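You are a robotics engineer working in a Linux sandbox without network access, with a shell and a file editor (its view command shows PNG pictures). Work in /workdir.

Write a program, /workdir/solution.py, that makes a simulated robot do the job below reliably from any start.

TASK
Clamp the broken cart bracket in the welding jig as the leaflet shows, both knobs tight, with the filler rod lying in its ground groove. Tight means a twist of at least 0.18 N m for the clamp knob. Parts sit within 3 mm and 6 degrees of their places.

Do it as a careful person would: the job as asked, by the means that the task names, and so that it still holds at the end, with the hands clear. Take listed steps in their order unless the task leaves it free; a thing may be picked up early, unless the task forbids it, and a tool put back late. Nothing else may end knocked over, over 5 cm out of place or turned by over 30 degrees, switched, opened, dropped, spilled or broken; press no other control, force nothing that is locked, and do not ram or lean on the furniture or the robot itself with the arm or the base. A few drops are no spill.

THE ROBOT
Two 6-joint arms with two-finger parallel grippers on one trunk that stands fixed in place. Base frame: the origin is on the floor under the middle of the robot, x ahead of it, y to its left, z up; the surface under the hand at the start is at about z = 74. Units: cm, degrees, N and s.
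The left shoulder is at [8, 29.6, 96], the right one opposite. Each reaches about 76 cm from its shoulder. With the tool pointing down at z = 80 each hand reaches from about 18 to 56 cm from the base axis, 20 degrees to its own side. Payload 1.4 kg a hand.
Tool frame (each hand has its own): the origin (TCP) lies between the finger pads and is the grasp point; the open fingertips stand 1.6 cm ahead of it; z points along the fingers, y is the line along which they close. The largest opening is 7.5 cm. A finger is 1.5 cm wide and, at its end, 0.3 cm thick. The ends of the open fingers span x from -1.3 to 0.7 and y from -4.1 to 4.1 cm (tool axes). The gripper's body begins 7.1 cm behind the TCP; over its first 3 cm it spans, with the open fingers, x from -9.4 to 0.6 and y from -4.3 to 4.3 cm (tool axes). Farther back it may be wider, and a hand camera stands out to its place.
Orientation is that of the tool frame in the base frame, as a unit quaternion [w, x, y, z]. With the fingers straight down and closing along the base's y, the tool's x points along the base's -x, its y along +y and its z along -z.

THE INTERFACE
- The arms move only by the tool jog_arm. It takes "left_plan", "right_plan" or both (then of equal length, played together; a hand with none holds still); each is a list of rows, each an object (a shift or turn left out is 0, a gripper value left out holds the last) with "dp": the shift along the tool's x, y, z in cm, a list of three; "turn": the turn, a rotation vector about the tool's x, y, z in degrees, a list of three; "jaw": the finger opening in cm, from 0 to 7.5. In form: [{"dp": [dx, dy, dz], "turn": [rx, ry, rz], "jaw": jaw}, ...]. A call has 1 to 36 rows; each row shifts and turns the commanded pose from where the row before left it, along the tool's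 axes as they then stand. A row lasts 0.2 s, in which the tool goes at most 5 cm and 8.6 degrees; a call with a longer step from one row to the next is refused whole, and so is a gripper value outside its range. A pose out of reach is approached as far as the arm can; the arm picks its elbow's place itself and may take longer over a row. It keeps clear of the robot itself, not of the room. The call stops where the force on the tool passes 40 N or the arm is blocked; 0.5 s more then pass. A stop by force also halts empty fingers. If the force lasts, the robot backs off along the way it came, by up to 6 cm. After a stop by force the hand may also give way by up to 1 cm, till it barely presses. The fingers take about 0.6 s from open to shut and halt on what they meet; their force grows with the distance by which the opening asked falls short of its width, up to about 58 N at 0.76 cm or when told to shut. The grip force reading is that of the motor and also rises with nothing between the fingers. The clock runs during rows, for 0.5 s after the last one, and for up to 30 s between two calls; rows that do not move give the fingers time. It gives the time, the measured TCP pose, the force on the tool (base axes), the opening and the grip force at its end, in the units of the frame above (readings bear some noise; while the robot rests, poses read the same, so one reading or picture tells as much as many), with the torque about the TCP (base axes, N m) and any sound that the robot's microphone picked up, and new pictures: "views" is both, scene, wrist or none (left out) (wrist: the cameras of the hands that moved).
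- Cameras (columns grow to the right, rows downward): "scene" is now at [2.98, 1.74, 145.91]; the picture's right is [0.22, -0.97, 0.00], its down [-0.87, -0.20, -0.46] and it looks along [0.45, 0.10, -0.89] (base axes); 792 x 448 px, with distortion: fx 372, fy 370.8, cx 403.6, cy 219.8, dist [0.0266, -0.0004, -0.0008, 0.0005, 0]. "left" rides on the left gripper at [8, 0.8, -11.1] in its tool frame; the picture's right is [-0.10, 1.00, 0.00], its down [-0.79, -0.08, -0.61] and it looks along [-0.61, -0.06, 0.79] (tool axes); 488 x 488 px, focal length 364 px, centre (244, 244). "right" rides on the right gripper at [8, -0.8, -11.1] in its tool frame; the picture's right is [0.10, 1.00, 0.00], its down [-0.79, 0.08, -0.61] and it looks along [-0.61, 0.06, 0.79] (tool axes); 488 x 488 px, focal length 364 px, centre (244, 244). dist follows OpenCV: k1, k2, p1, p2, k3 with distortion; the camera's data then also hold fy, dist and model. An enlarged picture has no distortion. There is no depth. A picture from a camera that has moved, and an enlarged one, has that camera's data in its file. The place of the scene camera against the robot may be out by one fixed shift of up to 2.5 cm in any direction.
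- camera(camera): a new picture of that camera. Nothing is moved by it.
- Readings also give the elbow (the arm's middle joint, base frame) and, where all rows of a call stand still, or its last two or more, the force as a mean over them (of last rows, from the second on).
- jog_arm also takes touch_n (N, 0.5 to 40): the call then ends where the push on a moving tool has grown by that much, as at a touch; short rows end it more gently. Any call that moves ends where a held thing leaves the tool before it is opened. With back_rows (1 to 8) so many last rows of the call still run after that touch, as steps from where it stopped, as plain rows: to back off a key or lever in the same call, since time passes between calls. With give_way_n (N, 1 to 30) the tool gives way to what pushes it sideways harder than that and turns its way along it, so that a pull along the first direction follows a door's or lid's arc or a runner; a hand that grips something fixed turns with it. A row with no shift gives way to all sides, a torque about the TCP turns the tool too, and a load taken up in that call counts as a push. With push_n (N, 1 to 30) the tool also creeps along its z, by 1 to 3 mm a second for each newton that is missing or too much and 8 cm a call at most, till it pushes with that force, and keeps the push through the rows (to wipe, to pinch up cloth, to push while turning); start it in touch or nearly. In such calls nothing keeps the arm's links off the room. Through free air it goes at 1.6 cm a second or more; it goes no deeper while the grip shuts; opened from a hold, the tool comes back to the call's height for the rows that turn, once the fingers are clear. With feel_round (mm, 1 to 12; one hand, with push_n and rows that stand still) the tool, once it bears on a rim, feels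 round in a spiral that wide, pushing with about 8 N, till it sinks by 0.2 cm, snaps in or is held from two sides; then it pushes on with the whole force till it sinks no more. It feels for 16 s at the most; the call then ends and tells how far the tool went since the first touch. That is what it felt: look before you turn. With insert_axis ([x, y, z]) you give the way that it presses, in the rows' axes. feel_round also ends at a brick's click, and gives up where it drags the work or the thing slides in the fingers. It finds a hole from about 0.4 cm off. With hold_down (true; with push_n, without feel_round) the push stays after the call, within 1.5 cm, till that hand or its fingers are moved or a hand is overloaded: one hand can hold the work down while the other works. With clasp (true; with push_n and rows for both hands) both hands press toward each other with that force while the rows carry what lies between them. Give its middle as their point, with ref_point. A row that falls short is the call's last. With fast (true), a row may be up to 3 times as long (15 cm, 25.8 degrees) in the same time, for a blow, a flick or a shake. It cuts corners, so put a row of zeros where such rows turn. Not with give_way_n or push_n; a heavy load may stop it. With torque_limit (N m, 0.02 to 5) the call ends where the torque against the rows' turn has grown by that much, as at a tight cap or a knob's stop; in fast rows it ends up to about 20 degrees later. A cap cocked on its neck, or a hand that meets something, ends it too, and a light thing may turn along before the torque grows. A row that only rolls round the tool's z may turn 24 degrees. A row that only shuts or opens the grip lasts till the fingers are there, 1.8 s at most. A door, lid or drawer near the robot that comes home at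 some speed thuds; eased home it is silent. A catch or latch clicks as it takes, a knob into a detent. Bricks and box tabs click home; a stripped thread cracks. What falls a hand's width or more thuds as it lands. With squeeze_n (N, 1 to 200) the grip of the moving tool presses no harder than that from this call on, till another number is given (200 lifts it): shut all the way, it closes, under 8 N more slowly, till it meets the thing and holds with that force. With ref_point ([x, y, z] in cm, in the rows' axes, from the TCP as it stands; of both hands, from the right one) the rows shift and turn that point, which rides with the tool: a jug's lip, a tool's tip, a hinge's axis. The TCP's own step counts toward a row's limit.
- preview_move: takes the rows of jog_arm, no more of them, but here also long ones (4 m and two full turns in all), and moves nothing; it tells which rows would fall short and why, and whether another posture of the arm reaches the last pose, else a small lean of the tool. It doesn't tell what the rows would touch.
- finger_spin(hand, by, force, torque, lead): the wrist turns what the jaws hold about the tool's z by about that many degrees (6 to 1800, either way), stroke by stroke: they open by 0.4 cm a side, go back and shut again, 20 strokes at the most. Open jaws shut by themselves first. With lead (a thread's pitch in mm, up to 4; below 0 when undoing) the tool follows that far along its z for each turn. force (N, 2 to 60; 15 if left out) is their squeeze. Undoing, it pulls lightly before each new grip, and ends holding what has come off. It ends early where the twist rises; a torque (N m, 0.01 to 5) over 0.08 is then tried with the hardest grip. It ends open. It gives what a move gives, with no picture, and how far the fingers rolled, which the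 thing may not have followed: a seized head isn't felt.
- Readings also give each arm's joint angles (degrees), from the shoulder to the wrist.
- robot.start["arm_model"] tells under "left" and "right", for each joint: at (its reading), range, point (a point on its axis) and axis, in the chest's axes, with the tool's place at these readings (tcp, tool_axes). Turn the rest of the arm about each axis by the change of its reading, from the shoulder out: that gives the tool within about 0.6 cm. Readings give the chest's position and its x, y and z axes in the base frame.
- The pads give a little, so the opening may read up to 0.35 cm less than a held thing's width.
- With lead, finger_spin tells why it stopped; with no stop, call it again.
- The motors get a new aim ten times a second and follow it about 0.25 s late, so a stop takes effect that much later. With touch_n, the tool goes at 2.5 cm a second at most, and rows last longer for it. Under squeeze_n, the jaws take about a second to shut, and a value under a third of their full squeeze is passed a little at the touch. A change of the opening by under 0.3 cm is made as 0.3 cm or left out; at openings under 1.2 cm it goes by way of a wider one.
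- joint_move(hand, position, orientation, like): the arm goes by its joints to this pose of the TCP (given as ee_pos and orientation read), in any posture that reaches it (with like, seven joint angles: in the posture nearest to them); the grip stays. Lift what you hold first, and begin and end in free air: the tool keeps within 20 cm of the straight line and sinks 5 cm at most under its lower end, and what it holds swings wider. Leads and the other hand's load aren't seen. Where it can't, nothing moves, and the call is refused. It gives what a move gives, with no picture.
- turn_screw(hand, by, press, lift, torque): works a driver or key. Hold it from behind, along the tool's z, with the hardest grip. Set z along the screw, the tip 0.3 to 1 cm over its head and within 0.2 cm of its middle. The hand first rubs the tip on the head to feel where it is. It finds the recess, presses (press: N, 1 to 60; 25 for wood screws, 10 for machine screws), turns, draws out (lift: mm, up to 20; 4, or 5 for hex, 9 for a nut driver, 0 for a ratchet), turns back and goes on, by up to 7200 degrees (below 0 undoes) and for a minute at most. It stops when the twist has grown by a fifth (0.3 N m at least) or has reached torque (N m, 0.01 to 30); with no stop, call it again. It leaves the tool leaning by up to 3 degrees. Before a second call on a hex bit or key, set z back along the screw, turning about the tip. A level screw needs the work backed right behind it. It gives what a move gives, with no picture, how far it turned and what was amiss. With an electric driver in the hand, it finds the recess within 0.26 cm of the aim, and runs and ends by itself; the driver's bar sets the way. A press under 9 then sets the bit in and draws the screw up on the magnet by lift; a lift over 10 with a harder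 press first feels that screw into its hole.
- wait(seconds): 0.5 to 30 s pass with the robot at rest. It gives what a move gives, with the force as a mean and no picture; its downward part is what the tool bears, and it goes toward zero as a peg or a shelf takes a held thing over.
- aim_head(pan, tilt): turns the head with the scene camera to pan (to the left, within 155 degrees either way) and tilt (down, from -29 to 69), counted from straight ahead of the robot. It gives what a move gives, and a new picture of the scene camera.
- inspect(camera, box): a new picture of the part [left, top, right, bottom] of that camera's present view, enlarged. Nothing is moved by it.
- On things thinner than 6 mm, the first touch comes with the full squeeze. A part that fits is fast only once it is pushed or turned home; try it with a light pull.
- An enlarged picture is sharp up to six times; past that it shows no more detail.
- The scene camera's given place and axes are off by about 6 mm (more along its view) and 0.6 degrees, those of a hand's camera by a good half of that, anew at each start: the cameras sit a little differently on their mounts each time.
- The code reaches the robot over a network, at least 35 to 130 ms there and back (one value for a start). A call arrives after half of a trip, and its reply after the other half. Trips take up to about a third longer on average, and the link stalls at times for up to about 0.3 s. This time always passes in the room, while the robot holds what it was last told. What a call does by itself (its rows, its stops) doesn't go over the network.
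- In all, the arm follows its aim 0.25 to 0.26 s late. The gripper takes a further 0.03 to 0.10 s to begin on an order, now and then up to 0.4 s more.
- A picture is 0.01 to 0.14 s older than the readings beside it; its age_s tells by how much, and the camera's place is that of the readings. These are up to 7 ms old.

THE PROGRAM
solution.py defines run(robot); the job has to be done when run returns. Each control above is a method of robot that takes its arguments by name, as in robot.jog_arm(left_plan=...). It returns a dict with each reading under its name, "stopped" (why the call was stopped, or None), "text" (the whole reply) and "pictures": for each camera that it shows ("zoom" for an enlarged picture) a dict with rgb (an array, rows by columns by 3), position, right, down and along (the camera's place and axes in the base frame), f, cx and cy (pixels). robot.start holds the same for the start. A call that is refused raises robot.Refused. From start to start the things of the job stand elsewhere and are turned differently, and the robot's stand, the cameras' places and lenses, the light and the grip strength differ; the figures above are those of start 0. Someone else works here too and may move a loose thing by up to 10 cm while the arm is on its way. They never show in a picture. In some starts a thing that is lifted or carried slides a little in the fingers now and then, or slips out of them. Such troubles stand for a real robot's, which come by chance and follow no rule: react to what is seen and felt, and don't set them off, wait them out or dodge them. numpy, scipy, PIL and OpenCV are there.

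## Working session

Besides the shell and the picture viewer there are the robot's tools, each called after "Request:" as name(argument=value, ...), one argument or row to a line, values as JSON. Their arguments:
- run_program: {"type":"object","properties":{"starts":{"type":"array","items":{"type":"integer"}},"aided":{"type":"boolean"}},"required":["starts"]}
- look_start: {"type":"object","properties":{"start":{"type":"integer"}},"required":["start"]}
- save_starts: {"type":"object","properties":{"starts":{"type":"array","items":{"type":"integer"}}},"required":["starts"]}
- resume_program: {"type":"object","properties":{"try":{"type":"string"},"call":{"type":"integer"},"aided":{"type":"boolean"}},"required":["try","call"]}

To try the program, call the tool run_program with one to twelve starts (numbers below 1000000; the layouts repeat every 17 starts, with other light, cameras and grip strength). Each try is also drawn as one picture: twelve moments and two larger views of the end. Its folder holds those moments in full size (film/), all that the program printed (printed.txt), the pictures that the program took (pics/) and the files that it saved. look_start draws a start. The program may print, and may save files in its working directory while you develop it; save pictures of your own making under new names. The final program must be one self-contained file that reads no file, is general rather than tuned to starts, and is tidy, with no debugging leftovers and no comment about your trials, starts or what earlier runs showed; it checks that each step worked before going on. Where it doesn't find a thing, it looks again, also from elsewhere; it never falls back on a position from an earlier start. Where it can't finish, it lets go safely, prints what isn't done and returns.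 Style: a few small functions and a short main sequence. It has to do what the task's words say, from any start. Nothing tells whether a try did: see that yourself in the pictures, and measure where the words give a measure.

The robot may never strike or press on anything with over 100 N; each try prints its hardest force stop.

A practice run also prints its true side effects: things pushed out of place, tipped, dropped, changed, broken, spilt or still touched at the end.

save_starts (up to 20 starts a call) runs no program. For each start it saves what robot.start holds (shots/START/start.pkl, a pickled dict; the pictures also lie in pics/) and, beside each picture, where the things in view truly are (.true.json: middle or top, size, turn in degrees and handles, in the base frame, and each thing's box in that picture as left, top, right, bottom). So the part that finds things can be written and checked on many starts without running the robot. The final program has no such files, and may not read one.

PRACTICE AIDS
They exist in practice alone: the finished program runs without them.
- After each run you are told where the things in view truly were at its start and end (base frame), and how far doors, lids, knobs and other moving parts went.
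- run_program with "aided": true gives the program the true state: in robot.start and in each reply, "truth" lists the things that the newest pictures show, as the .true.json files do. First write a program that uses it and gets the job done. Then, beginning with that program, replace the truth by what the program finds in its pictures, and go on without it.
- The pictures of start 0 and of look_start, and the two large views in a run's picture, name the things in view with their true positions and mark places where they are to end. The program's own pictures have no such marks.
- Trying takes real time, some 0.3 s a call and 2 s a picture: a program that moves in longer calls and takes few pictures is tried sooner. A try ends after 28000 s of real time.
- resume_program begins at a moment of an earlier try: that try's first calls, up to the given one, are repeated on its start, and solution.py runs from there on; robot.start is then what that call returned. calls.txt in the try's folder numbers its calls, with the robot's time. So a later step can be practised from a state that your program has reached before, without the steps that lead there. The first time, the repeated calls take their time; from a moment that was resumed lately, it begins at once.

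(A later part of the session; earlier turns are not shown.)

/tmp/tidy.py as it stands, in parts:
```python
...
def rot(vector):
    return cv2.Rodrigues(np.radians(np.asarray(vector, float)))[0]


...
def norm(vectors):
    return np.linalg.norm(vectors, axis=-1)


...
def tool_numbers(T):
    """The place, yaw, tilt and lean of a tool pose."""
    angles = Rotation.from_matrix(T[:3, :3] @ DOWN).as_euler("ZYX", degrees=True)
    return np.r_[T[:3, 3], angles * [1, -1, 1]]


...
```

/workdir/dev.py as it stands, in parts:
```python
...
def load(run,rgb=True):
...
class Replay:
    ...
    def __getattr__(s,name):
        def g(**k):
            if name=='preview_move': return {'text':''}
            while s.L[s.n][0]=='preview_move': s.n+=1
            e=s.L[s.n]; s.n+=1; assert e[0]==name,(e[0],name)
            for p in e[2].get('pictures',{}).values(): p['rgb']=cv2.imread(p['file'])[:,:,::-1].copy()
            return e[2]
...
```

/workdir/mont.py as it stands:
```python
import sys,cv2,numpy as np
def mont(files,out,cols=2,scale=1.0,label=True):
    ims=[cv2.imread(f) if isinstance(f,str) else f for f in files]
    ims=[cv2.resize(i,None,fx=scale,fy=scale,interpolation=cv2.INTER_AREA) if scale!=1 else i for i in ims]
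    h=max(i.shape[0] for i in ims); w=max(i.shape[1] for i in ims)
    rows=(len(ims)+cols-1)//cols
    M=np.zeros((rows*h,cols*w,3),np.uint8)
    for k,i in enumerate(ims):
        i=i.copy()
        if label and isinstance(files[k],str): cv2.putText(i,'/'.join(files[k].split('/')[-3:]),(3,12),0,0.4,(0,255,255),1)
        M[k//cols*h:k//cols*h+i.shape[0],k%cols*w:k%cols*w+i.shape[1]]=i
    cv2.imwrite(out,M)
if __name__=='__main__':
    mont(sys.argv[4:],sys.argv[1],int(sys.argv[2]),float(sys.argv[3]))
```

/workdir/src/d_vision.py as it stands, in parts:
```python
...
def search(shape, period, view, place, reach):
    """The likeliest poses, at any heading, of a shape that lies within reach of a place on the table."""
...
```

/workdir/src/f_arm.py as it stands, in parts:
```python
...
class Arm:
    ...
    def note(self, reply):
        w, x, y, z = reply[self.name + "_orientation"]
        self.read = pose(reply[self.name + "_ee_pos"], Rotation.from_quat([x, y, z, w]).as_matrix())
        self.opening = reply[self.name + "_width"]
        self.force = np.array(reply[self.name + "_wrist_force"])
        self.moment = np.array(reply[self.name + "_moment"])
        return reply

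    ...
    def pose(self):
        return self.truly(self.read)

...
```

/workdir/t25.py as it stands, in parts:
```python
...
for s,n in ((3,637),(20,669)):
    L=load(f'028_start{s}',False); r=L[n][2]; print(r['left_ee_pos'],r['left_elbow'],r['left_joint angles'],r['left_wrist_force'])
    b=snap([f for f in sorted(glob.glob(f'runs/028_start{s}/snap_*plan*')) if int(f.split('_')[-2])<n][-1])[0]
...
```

View /workdir/runs/033_start114/film.png

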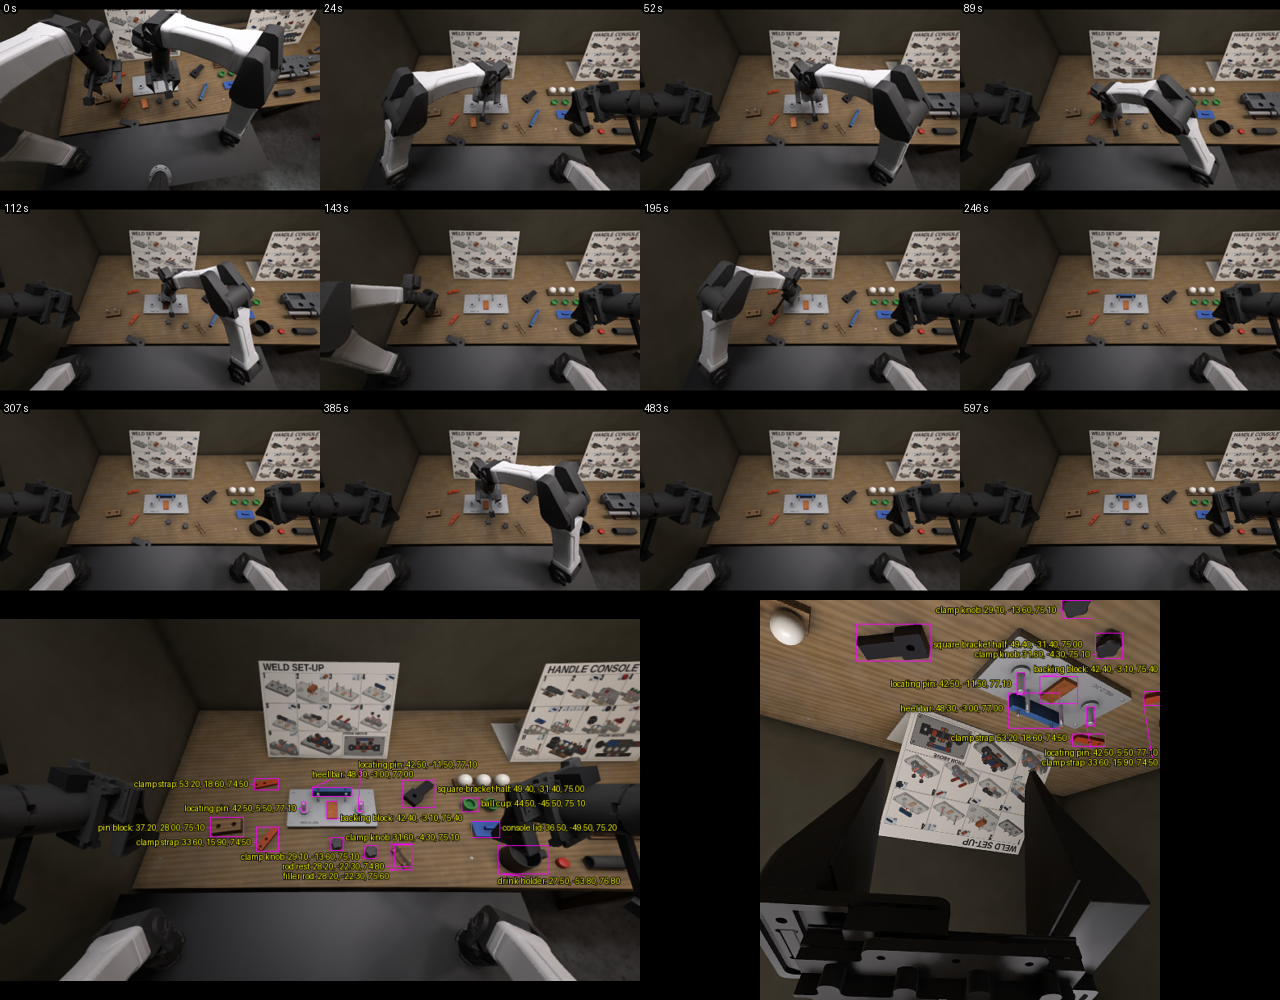

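```bash
cd /workdir && cat > t37.py <<'E'
from dev import *
import sys
L=load('033_start114',False)
def readpose(r,name):
    w,x,y,z=r[name+'_orientation']; return pose(r[name+'_ee_pos'],Rotation.from_quat([x,y,z,w]).as_matrix())
last=None
for k,(n,a,r) in enumerate(L[:350]):
    if 'left_ee_pos' in r and n!='preview_move': last=r
    if n=='preview_move' and k>220:
        name=list(a)[0].split('_')[0]; T=readpose(last,name)
        for row in a[name+'_plan']: T=T@pose(row['dp'],rot(row['turn']))
        print(k,name[0],tool_numbers(T).round(1),r['text'][:130].replace('\n',' '))
E
python3 t37.py | cut -c1-190 | awk 'NR<50 || NR%4==0'
```

```text
221 l [  19.7   12.1   75.6 -123.5    9.3   -3.2] left hand would fall short: row 1, 2 (row 1: the arm would meet the robot's body; short by 2.8 cm and 9.0 degrees; no clear postur
222 l [  19.8   12.    75.6 -124.    -1.1   -2.6] left hand would fall short: row 1, 2 (row 1: the arm would meet the robot's body; short by 3.7 cm and 12.0 degrees; no clear postu
223 l [  19.8   12.1   75.6 -139.    -0.4   -2.8] left hand would fall short: row 1, 2 (row 1: the arm would meet the robot's body; short by 4.0 cm and 16.0 degrees; no clear postu
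224 l [  19.6   12.1   75.6 -123.2   14.4   -3.6] left hand would fall short: row 1, 2 (row 1: the arm would meet the robot's body; short by 2.2 cm and 7.0 degrees; no clear postur
225 l [  19.8   12.    75.8 -124.2   -6.2   -2.3] left hand would fall short: row 1, 2 (row 1: the arm would meet the robot's body; short by 4.0 cm and 13.0 degrees; no clear postu
226 l [19.5 11.1 75.5 56.   0.1  2.9] every row is in reach
227 l [  42.7    6.2   78.1 -102.9   -0.9   -2.7] every row is in reach
228 l [20.3 11.1 80.3 56.   0.   2.9] every row is in reach
232 l [ 22.2  30.1 105.8 -20.7  33.7  -4.6] every row is in reach
238 l [  19.7   12.1   75.6 -137.6   20.3   -4.1] left hand would fall short: row 1, 2 (row 1: the arm would meet the robot's body; short by 9.0 cm and 33.0 degrees; no clear postu
239 l [  19.8   12.1   75.6 -138.    15.1   -3.7] left hand would fall short: row 1, 2 (row 1: the arm would meet the robot's body; short by 9.1 cm and 33.0 degrees; no clear postu
240 l [  19.7   12.    75.6 -137.2   25.5   -4.5] left hand would fall short: row 1, 2 (row 1: the arm would meet the robot's body; short by 8.9 cm and 33.0 degrees; no clear postu
241 l [  19.8   12.1   75.5 -138.3    9.9   -3.4] left hand would fall short: row 1, 2 (row 1: the arm would meet the robot's body; short by 9.1 cm and 33.0 degrees; no clear postu
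242 l [  19.9   12.1   75.5 -138.6    4.7   -3.1] left hand would fall short: row 1, 2 (row 1: the arm would meet the robot's body; short by 8.8 cm and 33.0 degrees; no clear postu
243 l [  19.8   12.1   75.6 -123.6    4.    -2.9] left hand would fall short: row 1, 2 (row 1: the arm would meet the robot's body; short by 9.2 cm and 30.0 degrees; no clear postu
244 l [  19.7   12.1   75.5 -123.4    9.2   -3.3] left hand would fall short: row 1, 2 (row 1: the arm would meet the robot's body; short by 9.3 cm and 31.0 degrees; no clear postu
245 l [  19.8   12.1   75.6 -123.9   -1.1   -2.7] left hand would fall short: row 1, 2 (row 1: the arm would meet the robot's body; short by 9.0 cm and 31.0 degrees; no clear postu
246 l [  19.9   12.1   75.5 -138.9   -0.4   -2.8] left hand would fall short: row 1, 2 (row 1: the arm would meet the robot's body; short by 8.6 cm and 33.0 degrees; no clear postu
247 l [  19.7   12.1   75.5 -123.    14.4   -3.6] left hand would fall short: row 1, 2 (row 1: the arm would meet the robot's body; short by 9.6 cm and 31.0 degrees; no clear postu
248 l [  19.9   12.    75.7 -124.1   -6.3   -2.4] left hand would fall short: row 1, 2 (row 1: the arm would meet the robot's body; short by 8.8 cm and 30.0 degrees; no clear postu
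249 l [22.  17.7 75.5 70.6 10.3  2.6] left hand would fall short: row 1, 2 (row 1: the arm would meet the robot's body; short by 2.2 cm and 8.0 degrees; no clear postur
250 l [  19.9   12.    75.8 -124.3  -11.4   -2.1] left hand would fall short: row 1, 2 (row 1: the arm would meet the robot's body; short by 8.7 cm and 30.0 degrees; no clear postu
251 l [  19.9   12.1   75.6 -139.1   -5.6   -2.6] left hand would fall short: row 1, 2 (row 1: the arm would meet the robot's body; short by 8.5 cm and 32.0 degrees; no clear postu
252 l [22.1 17.7 75.5 70.4 15.6  2.4] left hand would fall short: row 1, 2 (row 1: the arm would meet the robot's body; short by 2.5 cm and 8.0 degrees; no clear postur
253 l [19.5 11.3 75.6 40.3 20.1  2.1] left hand would fall short: row 1, 2 (row 1: the arm would meet the robot's body; short by 5.3 cm and 11.0 degrees; no clear postu
254 l [19.6 11.2 75.5 55.9  5.3  2.7] left hand would fall short: row 1, 2 (row 1: the arm would meet the robot's body; short by 6.4 cm and 16.0 degrees; no clear postu
255 l [  19.6   12.1   75.5 -122.7   19.5   -4. ] left hand would fall short: row 1, 2 (row 1: the arm would meet the robot's body; short by 9.7 cm and 31.0 degrees; no clear postu
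256 r [18.8 11.6 76.  85.7  2.9  0. ] right hand would fall short: row 1, 2 (row 1: the arm would meet the robot's body; short by 6.7 cm and 8.0 degrees; no clear postu
257 r [18.8 11.7 76.  85.7 -2.2  0.2] right hand would fall short: row 1, 2 (row 1: the arm would meet the robot's body; short by 6.4 cm and 8.0 degrees; no clear postu
258 l [19.6 11.2 75.5 55.7 10.5  2.5] left hand would fall short: row 1, 2 (row 1: the arm would meet the robot's body; short by 6.4 cm and 16.0 degrees; no clear postu
259 l [  19.9   11.9   76.  -124.5  -16.5   -1.9] left hand would fall short: row 1, 2 (row 1: the arm would meet the robot's body; short by 8.4 cm and 30.0 degrees; no clear postu
260 l [19.6 11.3 75.6 40.1 25.3  1.9] left hand would fall short: row 1, 2 (row 1: the arm would meet the robot's body; short by 5.4 cm and 11.0 degrees; no clear postu
261 l [  20.    12.    75.7 -139.3  -10.8   -2.3] left hand would fall short: row 1, 2 (row 1: the arm would meet the robot's body; short by 8.5 cm and 34.0 degrees; no clear postu
262 r [18.8 11.5 76.2 85.7  7.9 -0.1] right hand would fall short: row 1, 2 (row 1: the arm would meet the robot's body; short by 6.6 cm and 8.0 degrees; no clear postu
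263 l [19.5 11.2 75.4 56.1  0.1  2.9] left hand would fall short: row 1, 2 (row 1: the arm would meet the robot's body; short by 6.3 cm and 16.0 degrees; no clear postu
264 l [22.1 17.8 75.6 70.2 20.8  2.2] left hand would fall short: row 1, 2 (row 1: the arm would meet the robot's body; short by 3.0 cm and 10.0 degrees; no clear postu
265 l [  20.    11.8   76.1 -124.6  -21.7   -1.7] left hand would fall short: row 1, 2 (row 1: the arm would meet the robot's body; short by 8.3 cm and 30.0 degrees; no clear postu
266 l [19.7 11.2 75.6 55.3 20.9  2. ] left hand would fall short: row 1, 2 (row 1: the arm would meet the robot's body; short by 6.4 cm and 16.0 degrees; no clear postu
267 l [19.5 11.3 75.5 40.5 14.9  2.3] left hand would fall short: row 1, 2 (row 1: the arm would meet the robot's body; short by 5.1 cm and 10.0 degrees; no clear postu
268 l [19.6 11.2 75.6 55.5 15.7  2.2] left hand would fall short: row 1, 2 (row 1: the arm would meet the robot's body; short by 6.4 cm and 16.0 degrees; no clear postu
269 l [22.  17.7 75.4 70.9  5.1  2.8] left hand would fall short: row 1, 2 (row 1: the arm would meet the robot's body; short by 1.8 cm and 6.0 degrees; no clear postur
270 l [  20.    12.    75.8 -139.5  -15.9   -2.1] left hand would fall short: row 1, 2 (row 1: the arm would meet the robot's body; short by 8.5 cm and 34.0 degrees; no clear postu
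271 l [19.6 11.3 75.6 39.9 30.5  1.8] left hand would fall short: row 1, 2 (row 1: the arm would meet the robot's body; short by 5.6 cm and 11.0 degrees; no clear postu
272 r [ 18.9  11.3  76.3 101.1  17.8  -1.3] right hand would fall short: row 1, 2 (row 1: the arm would meet the robot's body; short by 5.3 cm and 8.0 degrees; no clear postu
273 r [18.8 11.8 76.  85.7 -7.2  0.3] right hand would fall short: row 1, 2 (row 1: the arm would meet the robot's body; short by 6.3 cm and 9.0 degrees; no clear postu
274 l [  19.6   12.1   75.5 -122.2   24.7   -4.4] left hand would fall short: row 1, 2 (row 1: the arm would meet the robot's body; short by 9.5 cm and 31.0 degrees; no clear postu
275 l [  20.    11.7   76.2 -124.8  -26.8   -1.4] left hand would fall short: row 1, 2 (row 1: the arm would meet the robot's body; short by 8.3 cm and 31.0 degrees; no clear postu
276 l [19.6 11.2 75.4 71.4 -4.3  3.1] left hand would fall short: row 1, 2 (row 1: the arm would meet the robot's body; short by 7.6 cm and 24.0 degrees; no clear postu
277 l [  20.    11.9   75.9 -139.7  -21.1   -1.9] left hand would fall short: row 1, 2 (row 1: the arm would meet the robot's body; short by 8.5 cm and 34.0 degrees; no clear postu
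280 l [  19.6   12.1   75.5 -108.1   13.7   -3.3] left hand would fall short: row 1, 2 (row 1: the arm would meet the robot's body; short by 9.5 cm and 26.0 degrees; no clear postu
284 l [  19.6   12.1   75.5 -108.4    8.5   -3. ] left hand would fall short: row 1, 2 (row 1: the arm would meet the robot's body; short by 9.4 cm and 27.0 degrees; no clear postu
288 r [18.7 11.4 76.3 70.6 12.9  0.5] right hand would fall short: row 1, 2 (row 1: the arm would meet the robot's body; short by 7.1 cm and 7.0 degrees; no clear postu
292 r [18.7 11.3 76.4 70.6 17.9  0.4] right hand would fall short: row 1, 2 (row 1: the arm would meet the robot's body; short by 7.3 cm and 6.0 degrees; no clear postu
296 r [18.8 11.6 76.  70.7  2.8  0.7] right hand would fall short: row 1, 2 (row 1: the arm would meet the robot's body; short by 6.4 cm and 7.0 degrees; no clear postu
300 r [18.8 11.5 76.2 85.7  7.9 -0.1] right hand would fall short: row 1, 2 (row 1: the arm would meet the robot's body; short by 6.6 cm and 8.0 degrees; no clear postu
304 l [  19.6   12.    75.5 -121.8   29.9   -4.9] left hand would fall short: row 1, 2 (row 1: the arm would meet the robot's body; short by 9.6 cm and 30.0 degrees; no clear postu
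308 l [ 19.6  11.9  75.7 -93.9  -2.2  -1.9] left hand would fall short: row 1, 2 (row 1: the arm would meet the robot's body; short by 8.7 cm and 22.0 degrees; no clear postu
312 r [18.8 11.6 76.  85.7  2.9  0. ] right hand would fall short: row 1, 2 (row 1: the arm would meet the robot's body; short by 6.7 cm and 8.0 degrees; no clear postu
316 r [18.6 11.1 76.5 70.6 28.   0.1] right hand would fall short: row 1, 2 (row 1: the arm would meet the robot's body; short by 7.7 cm and 7.0 degrees; no clear postu
320 l [  22.7   20.8   75.3 -107.9   14.9   -3.9] left hand would fall short: row 1, 2 (row 1: the arm would meet the robot's body; short by 0.7 cm and 2.0 degrees; no clear postur
324 l [ 19.1  22.2  75.5 -78.9  -2.1  -2.2] left hand would fall short: row 1, 2 (row 1: the arm would meet the robot's body; short by 7.6 cm and 19.0 degrees; no clear postu
328 l [  17.5   18.8   75.4 -138.    15.6   -3.8] left hand would fall short: row 1, 2 (row 1: the arm would meet the robot's body; short by 9.1 cm and 38.0 degrees; no clear postu
332 r [ 16.7  15.9  76.2 162.6  30.5  -4.1] right hand would fall short: row 1, 2 (row 1: the arm would meet the robot's body; short by 14.2 cm and 34.0 degrees; no clear pos
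336 r [ 15.1  13.5  76.3 101.   18.   -1. ] right hand would fall short: row 1, 2 (row 1: the arm would meet the robot's body; short by 15.2 cm and 22.0 degrees; no clear pos
340 r [ 15.5  10.6  76.2 131.4  17.2  -2.5] right hand would fall short: row 1, 2 (row 1: the arm would meet the robot's body; short by 14.7 cm and 30.0 degrees; no clear pos
344 l [  18.4    8.7   75.4 -108.2   13.4   -3.1] left hand would fall short: row 1, 2 (row 1: the arm would meet the robot's body; short by 10.7 cm and 28.0 degrees; no clear post
348 r [ 21.1   7.8  76.2 101.1  17.7  -1.5] right hand would fall short: row 2 (row 2: the arm would meet the robot's body; short by 3.0 cm and 0.0 degrees; no clear posture 
```

```bash
cd /workdir && grep -h "  stop " runs/0[2-3]*/dbg.txt | sed 's/.*stop //; s/row [0-9]*/row N/; s/[0-9][0-9.]* N/F N/' | cut -c1-130 | sort | uniq -c | sort -rn | head -20; grep -n -B2 -A3 "near the robot" runs/0[1-3]*/dbg.txt | grep -v "short \[" | cut -c1-230 | head -60
```

```text
    182 jog_arm stopped in row N (right hand): the torque grew by the amount asked; the commanded pose is now the measured one
     25 jog_arm stopped in row N (left hand): the torque grew by the amount asked; the commanded pose is now the measured one
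     10 jog_arm stopped in row N (right hand): the held thing left the tool; the commanded pose is now the measured one
      9 jog_arm stopped in row N (right hand): the force on the tool passed its limit at F N (the readings are from after the stop); the c
      9 jog_arm stopped in row N (left hand): the held thing left the tool; the commanded pose is now the measured one
      3 jog_arm stopped in row N (left hand): the force on the tool passed its limit at F N (the readings are from after the stop); the co
      3 jog_arm stopped in row N (left hand): the arm was blocked (forearm on something outside); the commanded pose is now the measured o
      1 jog_arm stopped in row N (left hand): the arm was blocked; the commanded pose is now the measured one
      1 jog_arm stopped in row N (left hand): the arm was blocked (arm near the robot's body); the commanded pose is now the measured one
runs/033_start114/dbg.txt-111-[227 337s] STEP round left 3.60 [20.39 11.58 76.06 54.05  0.   -0.  ] [  43.14    6.97   78.38 -104.8    -0.      0.  ] twist 0.00 [0.04 0.14 2.04] 6.30
runs/033_start114/dbg.txt-112-[227 337s]    travel left [20.39 11.58 80.66 54.05  0.   -0.  ] hits 0 3 cruise 80.76
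runs/033_start114/dbg.txt:113:[229 339s]    stop jog_arm stopped in row 17 (left hand): the arm was blocked (arm near the robot's body); the commanded pose is now the measured one
runs/033_start114/dbg.txt-115-[229 339s] TROUBLE the left arm did not get to where it should
runs/033_start114/dbg.txt-116-[231 341s]    travel left [ 22.  32. 107. -25.  36.   0.] hits 0 3 cruise 107.00
runs/033_start114/dbg.txt-117-[349 384s] STEP push right 7.29 [23.93 20.72 76.   69.04 30.   -0.  ] [-1.79 -4.67  0.  ]
```

```bash
cd /workdir && echo == 117; awk '/STEP strap/{p=1} p' runs/033_start117/dbg.txt | grep -v "spent\|miss \|sink" | cut -c1-230 | head -60
```

```text
== 117
[314 479s] STEP strap left 0.21 [ 29.26  10.57  75.91 -80.88  25.     0.  ] [44.88 -3.64 80.34  0.5  25.    0.  ] twist 0.00 [-0.6   0.    1.92] 3.96
[314 480s]    travel left [ 29.26  10.57  79.71 -80.88  25.     0.  ] hits 0 3 cruise 79.71
[317 484s]    locate strap 0.67 [ 0.5   0.32 -0.34  0.02  0.01  0.33] d062
[319 486s]    locate strap 0.54 [0.68 0.34 0.18 0.04 0.43 0.29] d063
[321 488s]    gripped 2.08 2.16 2.16 [ 0.04  0.17 -0.2   0.12 -0.04 -0.08] [-1.3  0.3  1.6]
[322 490s]    travel left [45.02 -3.64 84.63  0.5  25.17 -0.  ] hits 0 3 cruise 85.16
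[324 492s]    stop jog_arm stopped in row 6 (left hand): the held thing left the tool; the commanded pose is now the measured one
[324 492s]    DROP strap 0.00 [ 32.1    8.53  85.44 -66.85  24.28  -0.54]
[324 492s] TROUBLE a part slipped out of the fingers
[326 494s]    travel left [ 22.  32. 107. -25.  36.   0.] hits 0 3 cruise 107.00
[334 503s]    travel left [25.39  8.98 87.77 -4.52 15.   -0.  ] hits 0 3 cruise 87.77
[335 504s]    travel left [25.39  8.98 87.77 -4.52 15.   -0.  ] hits 0 3 cruise 87.77
[339 509s]    travel left [ 30.31  14.96  87.77 -74.52  15.     0.  ] hits 0 3 cruise 87.77
[340 510s]    travel left [ 30.31  14.96  87.77 -74.52  15.     0.  ] hits 0 3 cruise 87.77
[343 515s]    travel left [ 22.  32. 107. -25.  36.   0.] hits 0 3 cruise 107.00
[345 525s]    examined strap [32.12  8.45 75.  ] 0.51 [36.13  2.65 77.12] [-0.02  0.98  0.19] 0.52 18 d064 d065 d066
[347 530s]    travel right [ 41.02 -14.21  88.18  65.54  15.    -0.  ] hits 0 3 cruise 88.18
[348 532s]    travel right [ 41.02 -14.21  88.18  65.54  15.    -0.  ] hits 0 3 cruise 88.18
[352 537s]    travel right [36.7  -7.78 88.18 -4.46 15.    0.  ] hits 0 3 cruise 88.18
[353 538s]    travel right [36.7  -7.78 88.18 -4.46 15.    0.  ] hits 0 3 cruise 88.18
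[356 544s]    travel right [ 22. -32. 107.  25.  36.  -0.] hits 0 3 cruise 107.00
[358 579s]    examined strap [43.45 -7.9  75.  ] 0.48 [45.84 -8.17 81.19] [ 0.04  0.89 -0.46] -0.29 42 d067 d068 d069
[360 585s] STEP strap left 0.21 [42.64 11.22 75.91 31.12 25.   -0.  ] [44.88 -3.64 80.34  0.5  25.    0.  ] twist 0.00 [-0.6   0.    1.92] 3.96
[360 585s]    travel left [42.64 11.22 79.71 31.12 25.   -0.  ] hits 0 3 cruise 80.37
[363 590s]    locate strap 0.72 [ 0.04 -0.15  0.22  0.08  0.06  0.35] d070
[365 592s]    locate strap 0.67 [-0.07 -0.19  0.48  0.02  0.13 -0.03] d071
[367 594s]    gripped 2.08 2.16 2.16 [-0.1  -0.27 -0.18  0.09  0.09  0.04] [-0.5  0.3  0.3]
[368 596s]    travel left [44.95 -3.64 84.73  0.5  24.73  0.  ] hits 0 3 cruise 85.23
[372 603s]    measure 0.73 slid [ 1.52  0.41 -0.24 -0.04 -0.05 -0.04] hand [ 0.32 -1.15  0.29 -0.2  -0.07 -0.13] d072 d073
[380 613s]       at [-0.3   0.1  -0.19 -0.11 -0.02 -0.5 ]
[384 617s]       down [-0.28  0.17 -0.17 -0.08 -0.01  0.11]
[386 620s]    travel left [ 22.  32. 107. -25.  36.   0.] hits 0 3 cruise 107.00
[391 629s] SEATED strap 0.72 [-1.   -0.9  -0.4   0.    0.02  0.01] d074 d075 d076
[397 636s]    travel right [44.83 -9.9  88.18 67.88 15.    0.  ] hits 0 3 cruise 88.18
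[398 637s]    travel right [44.83 -9.9  88.18 67.88 15.    0.  ] hits 0 3 cruise 88.18
[402 644s]    travel right [40.24 -3.65 88.18 -2.12 15.    0.  ] hits 0 3 cruise 88.18
[403 645s]    travel right [40.24 -3.65 88.18 -2.12 15.    0.  ] hits 0 3 cruise 88.18
[406 651s]    travel right [ 22. -32. 107.  25.  36.  -0.] hits 0 3 cruise 107.00
[408 673s]    examined strap [47.  -3.5 75. ] 0.94 [45.77 -2.53 78.14] [ 0.02  1.   -0.  ] -2.43 43 d077 d078 d079
[408 696s] TROUBLE the strap is out of reach
[414 718s]    travel right [43.7  -9.69 88.18 68.94 15.    0.  ] hits 0 3 cruise 88.18
[415 719s]    travel right [43.7  -9.69 88.18 68.94 15.    0.  ] hits 0 3 cruise 88.18
[419 726s]    travel right [39.   -3.53 88.18 -1.06 15.    0.  ] hits 0 3 cruise 88.18
[420 727s]    travel right [39.   -3.53 88.18 -1.06 15.    0.  ] hits 0 3 cruise 88.18
[423 733s]    travel right [ 22. -32. 107.  25.  36.  -0.] hits 0 3 cruise 107.00
[425 750s]    examined strap [45.75 -3.25 75.  ] 0.89 [44.51 -3.65 78.16] [-0.17 -0.    0.99] -1.84 43 d080 d081 d082
[425 762s] TROUBLE the strap is out of reach
[431 777s]    travel right [ 43.18 -10.18  88.18  68.77  15.    -0.  ] hits 0 3 cruise 88.18
[432 778s]    travel right [ 43.18 -10.18  88.18  68.77  15.    -0.  ] hits 0 3 cruise 88.18
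[436 783s]    travel right [38.5  -4.01 88.18 -1.23 15.   -0.  ] hits 0 3 cruise 88.18
[437 784s]    travel right [38.5  -4.01 88.18 -1.23 15.   -0.  ] hits 0 3 cruise 88.18
[440 788s]    travel right [ 22. -32. 107.  25.  36.  -0.] hits 0 3 cruise 107.00
[442 802s]    examined strap [45.25 -3.75 75.  ] 0.92 [45.64 -2.57 78.37] [0.01 1.   0.03] -2.12 41 d083 d084 d085
[442 829s] TROUBLE the strap is out of reach
[448 852s]    travel right [43.7  -9.69 88.18 68.94 15.    0.  ] hits 0 3 cruise 88.18
[449 853s]    travel right [43.7  -9.69 88.18 68.94 15.    0.  ] hits 0 3 cruise 88.18
[453 859s]    travel right [39.   -3.53 88.18 -1.06 15.    0.  ] hits 0 3 cruise 88.18
[454 859s]    travel right [39.   -3.53 88.18 -1.06 15.    0.  ] hits 0 3 cruise 88.18
[457 864s]    travel right [ 22. -32. 107.  25.  36.  -0.] hits 0 3 cruise 107.00
[459 886s]    examined strap [45.75 -3.25 75.  ] 0.94 [45.78 -2.53 78.14] [0.02 1.   0.  ] -2.43 44 d086 d087 d088
```

```bash
cd /workdir && R=runs/033_start117; python3 mont.py v/a.png 3 0.7 $R/d063.jpg $R/d064.jpg $R/d065.jpg $R/d067.jpg $R/d074.jpg $R/d078.jpg
```

```text
(no output)
```

View /workdir/v/a.png

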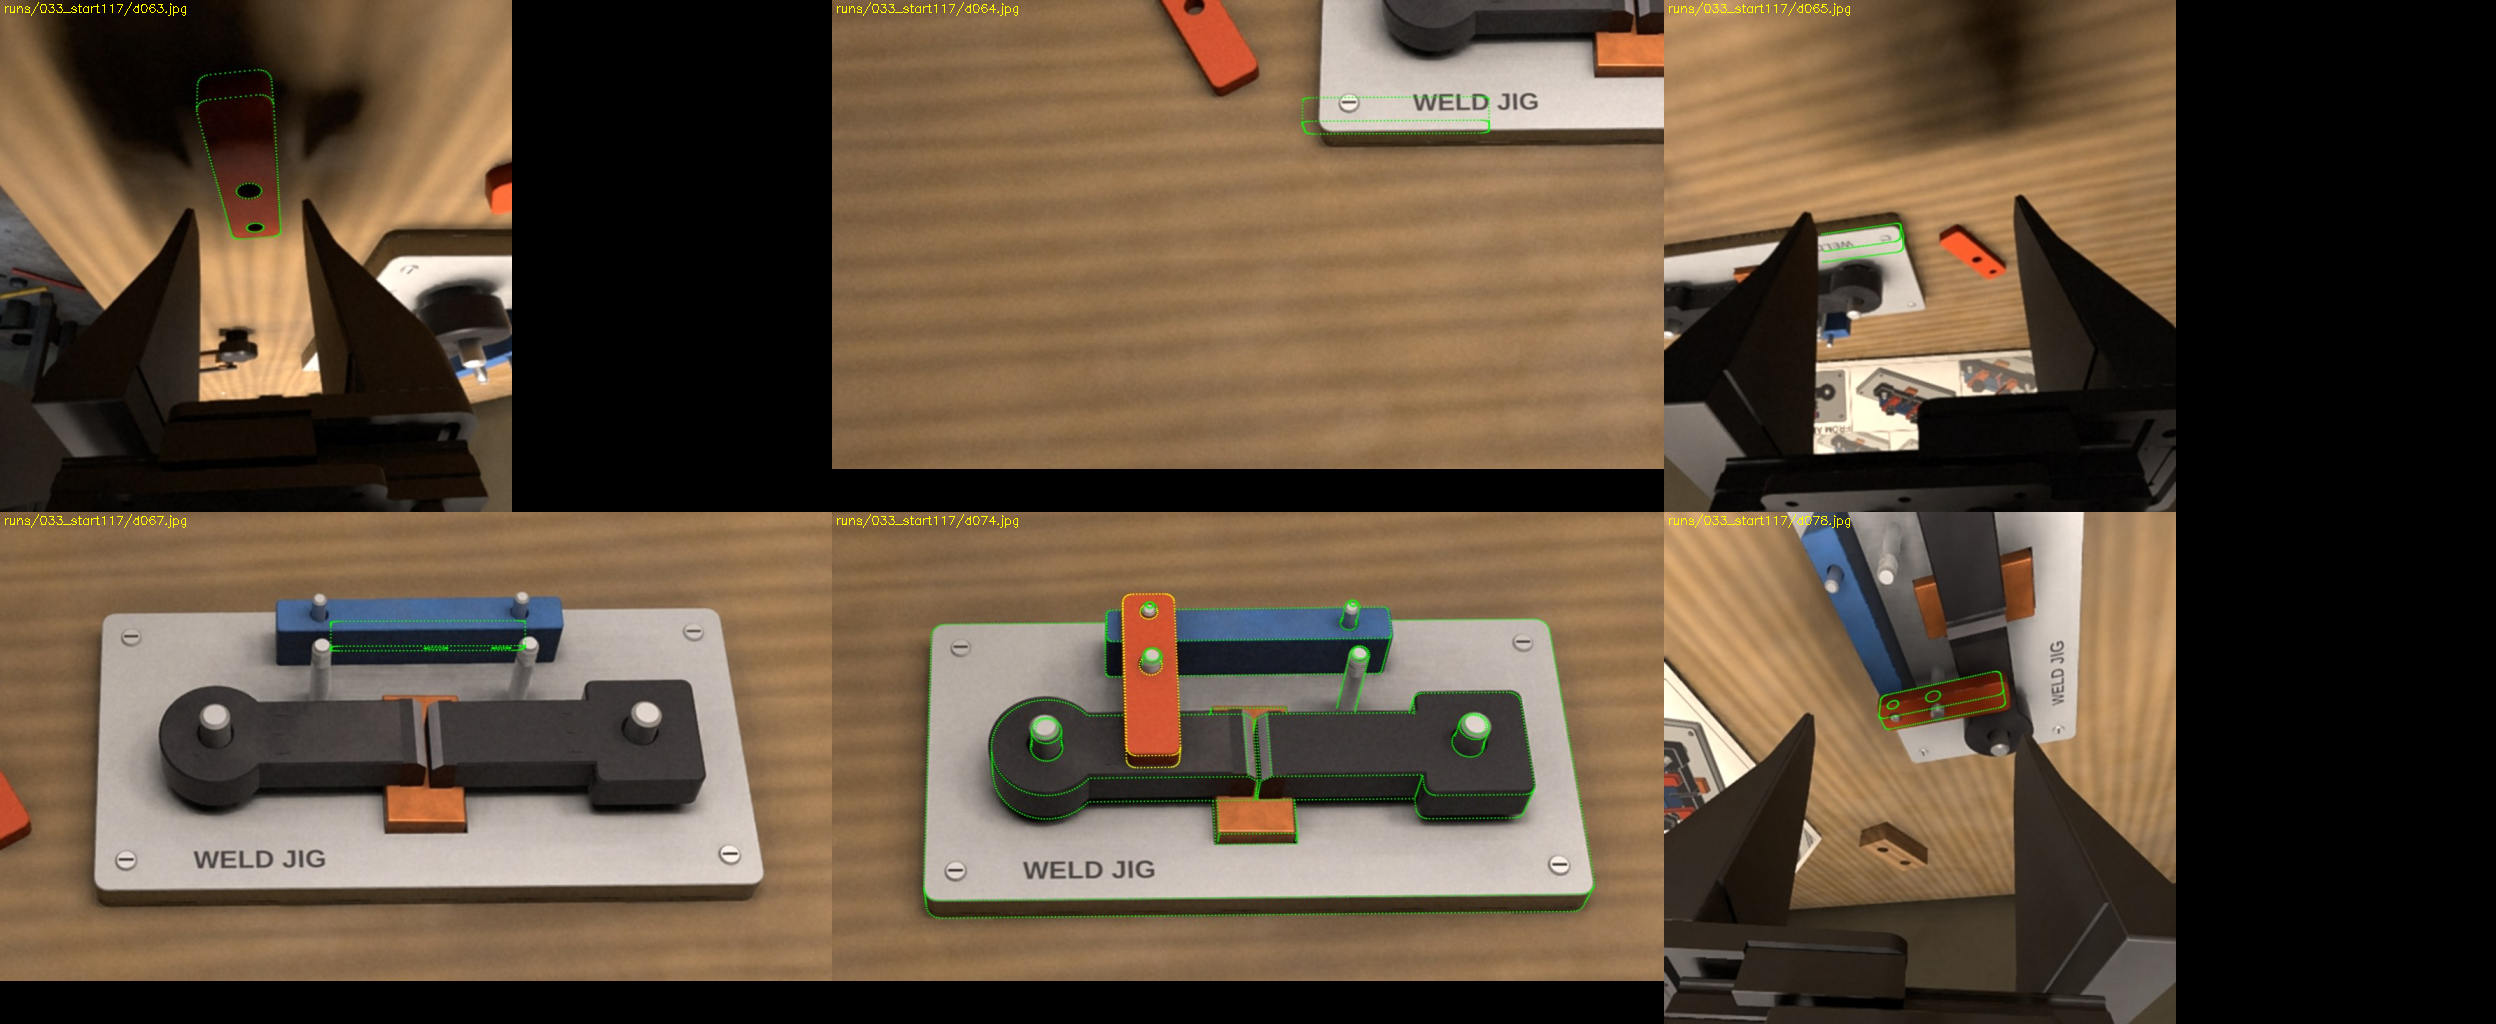

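View /workdir/runs/033_start117/film.png

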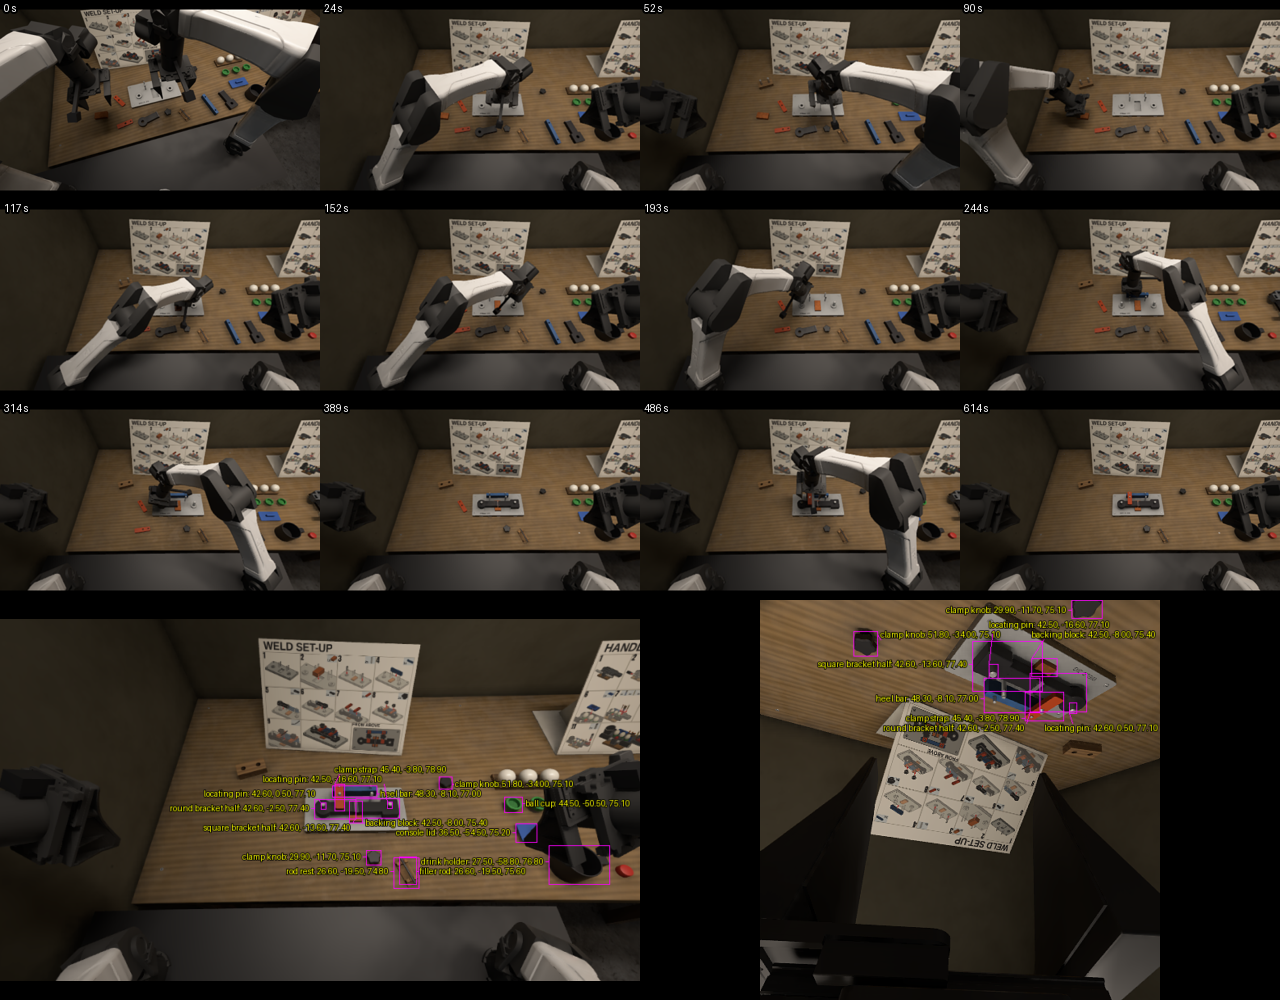

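```bash
cd /workdir && cat > t38.py <<'E'
import glob,re,numpy as np
def vec(s): return np.array([float(x) for x in s.split()])
for f in sorted(glob.glob('runs/0[23]*/dbg.txt')):
    if f.startswith('runs/031'): continue
    L=open(f).read().split('\n')
    for i,l in enumerate(L):
        m=re.search(r'DROP (\w+) ([\d.]+) \[(.*)\]',l)
        if m:
            p=vec(m.group(3)); st=[x for x in L[:i] if 'STEP' in x][-1]; s=vec(re.search(r' \[([^\]]*)\] \[',st).group(1))
            best=None
            for x in L[i+1:]:
                if 'STEP' in x: break
                e=re.search(r'examined (\w+) \[[^\]]*\] ([\d.]+) \[([^\]]*)\] \[([^\]]*)\]',x)
                if e and (best is None or float(e.group(2))>best[0]): best=(float(e.group(2)),vec(e.group(3)),vec(e.group(4)))
            row=re.search(r'row (\d+)',L[i-1]); 
            print(f[5:-8],m.group(1),'row',row and row.group(1),'start',s[:3].round(0),'at',p[:3].round(0),'tilt',s[4],'->',best and (best[0],best[1].round(0),round(np.linalg.norm(best[1][:2]-p[:2]),1),best[2][2]))
E
python3 t38.py; python3 - <<'E'
from dev import *
L=load('033_start117',False)
for k in (321,322,324,325,326): print(k,L[k][0], [l for l in L[k][2].get('text','').split('\n') if 'sound' in l or 'stop' in l or 'left_ee' in l or 'clock' in l or 'hear' in l or 'left_width' in l]); 
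print(len(L[324][1]['left_plan']), L[324][1]['left_plan'][:7])
E
```

```text
023_start22 heel row 4 start [58. -2. 77.] at [56. -1. 86.] tilt 40.0 -> None
023_start29 heel row 6 start [ 33. -30.  77.] at [ 34. -28.  86.] tilt 25.0 -> None
023_start31 strap row 3 start [33. 24. 76.] at [33. 23. 84.] tilt 40.0 -> None
023_start33 pin row 5 start [51. 36. 79.] at [51. 36. 83.] tilt 20.0 -> None
023_start39 strap row 4 start [34. 32. 76.] at [35. 30. 85.] tilt 20.0 -> None
030_start11 block row None start [58.  3. 77.] at [56.  4. 87.] tilt 25.0 -> (0.71, array([59.,  3., 74.]), np.float64(2.5), np.float64(1.0))
030_start11 pin row None start [59. 38. 79.] at [58. 36. 88.] tilt 25.0 -> (0.67, array([40., 20., 74.]), np.float64(24.0), np.float64(0.01))
030_start12 pin row None start [37. 30. 79.] at [39. 22. 84.] tilt 20.0 -> (0.73, array([38., 29., 77.]), np.float64(7.2), np.float64(1.0))
030_start12 round row None start [23. 17. 76.] at [24. 16. 85.] tilt 10.0 -> (0.81, array([21., 10., 74.]), np.float64(6.7), np.float64(1.0))
030_start12 square row None start [ 48. -30.  76.] at [ 44. -16.  85.] tilt 20.0 -> (0.72, array([ 44., -19.,  75.]), np.float64(3.6), np.float64(0.97))
030_start12 strap row 4 start [53. 19. 76.] at [51. 18. 85.] tilt 20.0 -> (0.83, array([53., 19., 74.]), np.float64(1.9), np.float64(1.0))
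030_start12 knob row None start [ 29. -15.  77.] at [44. -9. 86.] tilt 20.0 -> (0.63, array([ 38., -11.,  76.]), np.float64(6.3), np.float64(1.0))
030_start12 rod row None start [ 28. -23.  77.] at [ 30. -15.  82.] tilt 5.0 -> (0.74, array([ 38., -13.,  74.]), np.float64(7.3), np.float64(1.0))
030_start14 block row None start [58. 13. 77.] at [57. 13. 86.] tilt 40.0 -> (0.7, array([57., 13., 74.]), np.float64(0.3), np.float64(1.0))
030_start14 pin row None start [54. 22. 79.] at [54. 20. 85.] tilt 25.0 -> (0.7, array([55., 23., 75.]), np.float64(2.7), np.float64(0.95))
030_start14 heel row None start [ 57. -39.  77.] at [ 55. -29.  87.] tilt 35.0 -> (0.88, array([ 57., -31.,  74.]), np.float64(2.2), np.float64(1.0))
030_start14 square row None start [ 50. -31.  76.] at [ 49. -26.  86.] tilt 20.0 -> (0.8, array([ 50., -32.,  74.]), np.float64(6.1), np.float64(1.0))
030_start14 rod row None start [ 35. -13.  77.] at [37. -9. 82.] tilt 20.0 -> (0.74, array([36., -6., 74.]), np.float64(3.8), np.float64(1.0))
030_start15 square row None start [ 27. -45.  76.] at [ 31. -38.  85.] tilt 10.0 -> (0.78, array([ 28., -42.,  76.]), np.float64(4.9), np.float64(-1.0))
030_start15 knob row None start [ 53. -36.  77.] at [ 50. -24.  86.] tilt 20.0 -> (0.66, array([ 51., -31.,  74.]), np.float64(6.5), np.float64(1.0))
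030_start15 rod row None start [ 28. -20.  77.] at [35. -9. 82.] tilt 0.0 -> (0.85, array([ 33., -12.,  74.]), np.float64(3.7), np.float64(1.0))
030_start16 block row None start [61. 33. 77.] at [52. 35. 86.] tilt 50.0 -> (0.74, array([58., 32., 74.]), np.float64(6.1), np.float64(1.0))
030_start16 pin row None start [49. 35. 79.] at [45. 31. 85.] tilt 20.0 -> (0.66, array([45., 33., 76.]), np.float64(2.2), np.float64(1.0))
030_start16 heel row None start [ 44. -31.  77.] at [ 45. -20.  86.] tilt 30.0 -> (0.84, array([ 44., -23.,  75.]), np.float64(2.7), np.float64(0.0))
030_start16 square row None start [ 35. -33.  76.] at [ 35. -31.  85.] tilt 5.0 -> (0.82, array([ 35., -34.,  74.]), np.float64(3.1), np.float64(1.0))
030_start16 strap row None start [40. 20. 76.] at [42. 14. 86.] tilt 20.0 -> (0.76, array([41., 19., 74.]), np.float64(5.1), np.float64(1.0))
030_start16 strap row None start [29. 35. 76.] at [28. 32. 79.] tilt -0.0 -> (0.86, array([29., 34., 74.]), np.float64(2.0), np.float64(1.0))
030_start16 knob row None start [ 51. -18.  77.] at [ 44. -18.  86.] tilt 45.0 -> (0.69, array([ 47., -19.,  74.]), np.float64(3.0), np.float64(1.0))
030_start4 block row None start [56.  5. 77.] at [54.  6. 86.] tilt 35.0 -> (0.69, array([55.,  5., 74.]), np.float64(1.3), np.float64(1.0))
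030_start4 block row 3 start [55.  5. 77.] at [55.  5. 86.] tilt 25.0 -> (0.67, array([55.,  5., 74.]), np.float64(0.4), np.float64(1.0))
030_start4 heel row 3 start [ 54. -22.  77.] at [49. -4. 83.] tilt 25.0 -> (0.87, array([49., -4., 76.]), np.float64(0.5), np.float64(1.0))
030_start4 square row None start [ 40. -35.  76.] at [ 40. -35.  85.] tilt -10.0 -> (0.82, array([ 41., -35.,  74.]), np.float64(1.1), np.float64(1.0))
030_start4 square row 4 start [ 42. -36.  76.] at [ 42. -35.  86.] tilt -5.0 -> (0.8, array([ 41., -35.,  74.]), np.float64(0.7), np.float64(1.0))
030_start4 square row 5 start [ 40. -35.  76.] at [ 40. -34.  86.] tilt -10.0 -> (0.81, array([ 43., -35.,  74.]), np.float64(3.1), np.float64(1.0))
030_start4 strap row None start [34. -1. 76.] at [34. -1. 85.] tilt 20.0 -> (0.88, array([34., -1., 74.]), np.float64(0.9), np.float64(1.0))
030_start4 strap row None start [29. 36. 76.] at [29. 31. 79.] tilt -0.0 -> (0.85, array([29., 34., 74.]), np.float64(2.3), np.float64(1.0))
030_start4 knob row None start [ 43. -25.  77.] at [ 43. -25.  86.] tilt 20.0 -> (0.68, array([ 43., -25.,  74.]), np.float64(0.3), np.float64(1.0))
030_start5 pin row None start [60. 37. 79.] at [44.  2. 88.] tilt 30.0 -> (0.69, array([48.,  6., 76.]), np.float64(4.8), np.float64(-0.03))
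030_start6 block row None start [38. 22. 77.] at [39. 12. 86.] tilt 25.0 -> (0.77, array([37., 18., 74.]), np.float64(5.9), np.float64(1.0))
030_start6 pin row None start [49. 11. 79.] at [49. 10. 85.] tilt 20.0 -> (0.71, array([53., 15., 77.]), np.float64(6.7), np.float64(-0.01))
030_start6 strap row None start [54.  1. 76.] at [52.  1. 86.] tilt 25.0 -> (0.82, array([54.,  1., 74.]), np.float64(1.9), np.float64(1.0))
030_start6 knob row None start [27. -4. 77.] at [34. -5. 86.] tilt 20.0 -> (0.61, array([30., -8., 76.]), np.float64(5.4), np.float64(-1.0))
030_start7 pin row None start [57. 29. 79.] at [51. 13. 85.] tilt 25.0 -> (0.72, array([56.,  4., 75.]), np.float64(10.4), np.float64(0.04))
030_start7 heel row None start [ 51. -30.  77.] at [ 51. -26.  86.] tilt 40.0 -> (0.88, array([ 51., -28.,  74.]), np.float64(1.9), np.float64(1.0))
030_start7 round row None start [46. 28. 76.] at [48. 15. 86.] tilt 25.0 -> (0.77, array([47., 21., 74.]), np.float64(6.1), np.float64(1.0))
030_start7 strap row None start [37. -7. 76.] at [37. -6. 85.] tilt 15.0 -> (0.9, array([37., -6., 74.]), np.float64(0.6), np.float64(0.99))
030_start9 block row None start [54. -1. 77.] at [44. -7. 86.] tilt 35.0 -> (0.79, array([45., -6., 76.]), np.float64(2.1), np.float64(1.0))
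030_start9 heel row None start [ 52. -41.  77.] at [ 52. -37.  86.] tilt 20.0 -> (0.82, array([ 53., -39.,  74.]), np.float64(2.7), np.float64(1.0))
030_start9 round row 5 start [30. 25. 76.] at [30. 25. 79.] tilt 10.0 -> (0.75, array([30., 25., 74.]), np.float64(0.4), np.float64(1.0))
030_start9 round row 10 start [30. 25. 76.] at [36. 15. 85.] tilt 15.0 -> (0.7, array([31., 16., 77.]), np.float64(4.6), np.float64(-0.98))
030_start9 strap row None start [64. 19. 76.] at [58. 15. 85.] tilt 45.0 -> (0.8, array([63., 18., 74.]), np.float64(5.9), np.float64(1.0))
030_start9 knob row None start [ 26. -16.  77.] at [ 30. -14.  86.] tilt 20.0 -> (0.64, array([ 26., -15.,  74.]), np.float64(3.8), np.float64(1.0))
030_start9 rod row None start [ 40. -33.  77.] at [ 35. -15.  84.] tilt 20.0 -> (0.75, array([37., -8., 74.]), np.float64(7.5), np.float64(1.0))
032_start110 heel row 3 start [ 63. -19.  77.] at [ 61. -19.  86.] tilt 50.0 -> (1.07, array([ 60., -17.,  75.]), np.float64(2.6), np.float64(0.01))
032_start115 rod row None start [52.  2. 80.] at [52.  2. 83.] tilt 30.0 -> (0.96, array([52.,  2., 78.]), np.float64(0.3), np.float64(1.0))
033_start117 strap row 6 start [29. 11. 76.] at [32.  9. 85.] tilt 25.0 -> (0.51, array([36.,  3., 77.]), np.float64(7.1), np.float64(0.19))
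033_start132 square row 5 start [ 45. -23.  76.] at [ 45. -23.  79.] tilt -10.0 -> (1.03, array([ 47., -22.,  74.]), np.float64(1.8), np.float64(1.0))
321 jog_arm ['clock: 377.9', 'left_ee_pos: [29.61, 10.56, 75.93]', 'left_width: 2.08']
322 jog_arm ['clock: 379.5', 'left_ee_pos: [29.46, 10.68, 78.91]', 'left_width: 2.08']
324 jog_arm ['clock: 381.6', 'left_ee_pos: [32.3, 8.25, 84.98]', 'left_width: 0.0', 'stopped in row 6 (left hand): the held thing left the tool; the commanded pose is now the measured one']
325 jog_arm ['clock: 382.6', 'left_ee_pos: [32.3, 8.25, 85.0]', 'left_width: 0.99', 'heard: thud']
326 jog_arm ['clock: 384.4', 'left_ee_pos: [32.19, 8.19, 88.81]', 'left_width: 0.99']
26 [{'dp': [-1.0763667771152292, -0.08115498707540425, -2.657918016155662], 'turn': [-0.013592443382638148, -0.016335242818583957, 0.006947562373868963]}, {'dp': [-1.0771343130805313, -0.0803939111892582, -2.657630192866904], 'turn': [-0.013590597997280502, -0.016337245909737418, 0.0069421295308641304]}, {'dp': [-0.7741587764106406, 0.5849045965555106, 0.28504221436334376], 'turn': [-1.520217938794136, -0.22822717913686658, -3.4554707265569085]}, {'dp': [-0.8678222416319912, 0.5695987634052635, 0.3259762057943192], 'turn': [-1.6431886612800997, -0.24248729496252147, -3.7146904889018795]}, {'dp': [-1.0173283065877001, 0.5673843381380728, 0.38958370746011894], 'turn': [-1.8644225864861375, -0.2699267632529863, -4.1896666702785215]}, {'dp': [-1.2076700169656007, 0.5485129917252962, 0.47161901000117723], 'turn': [-2.149147993980822, -0.30439496895349655, -4.796842877363941]}, {'dp': [-1.4120956254227295, 0.48456216129118346, 0.5626471907920205], 'turn': [-2.45152434604789, -0.33856601158897404, -5.4298178827158825]}]
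```

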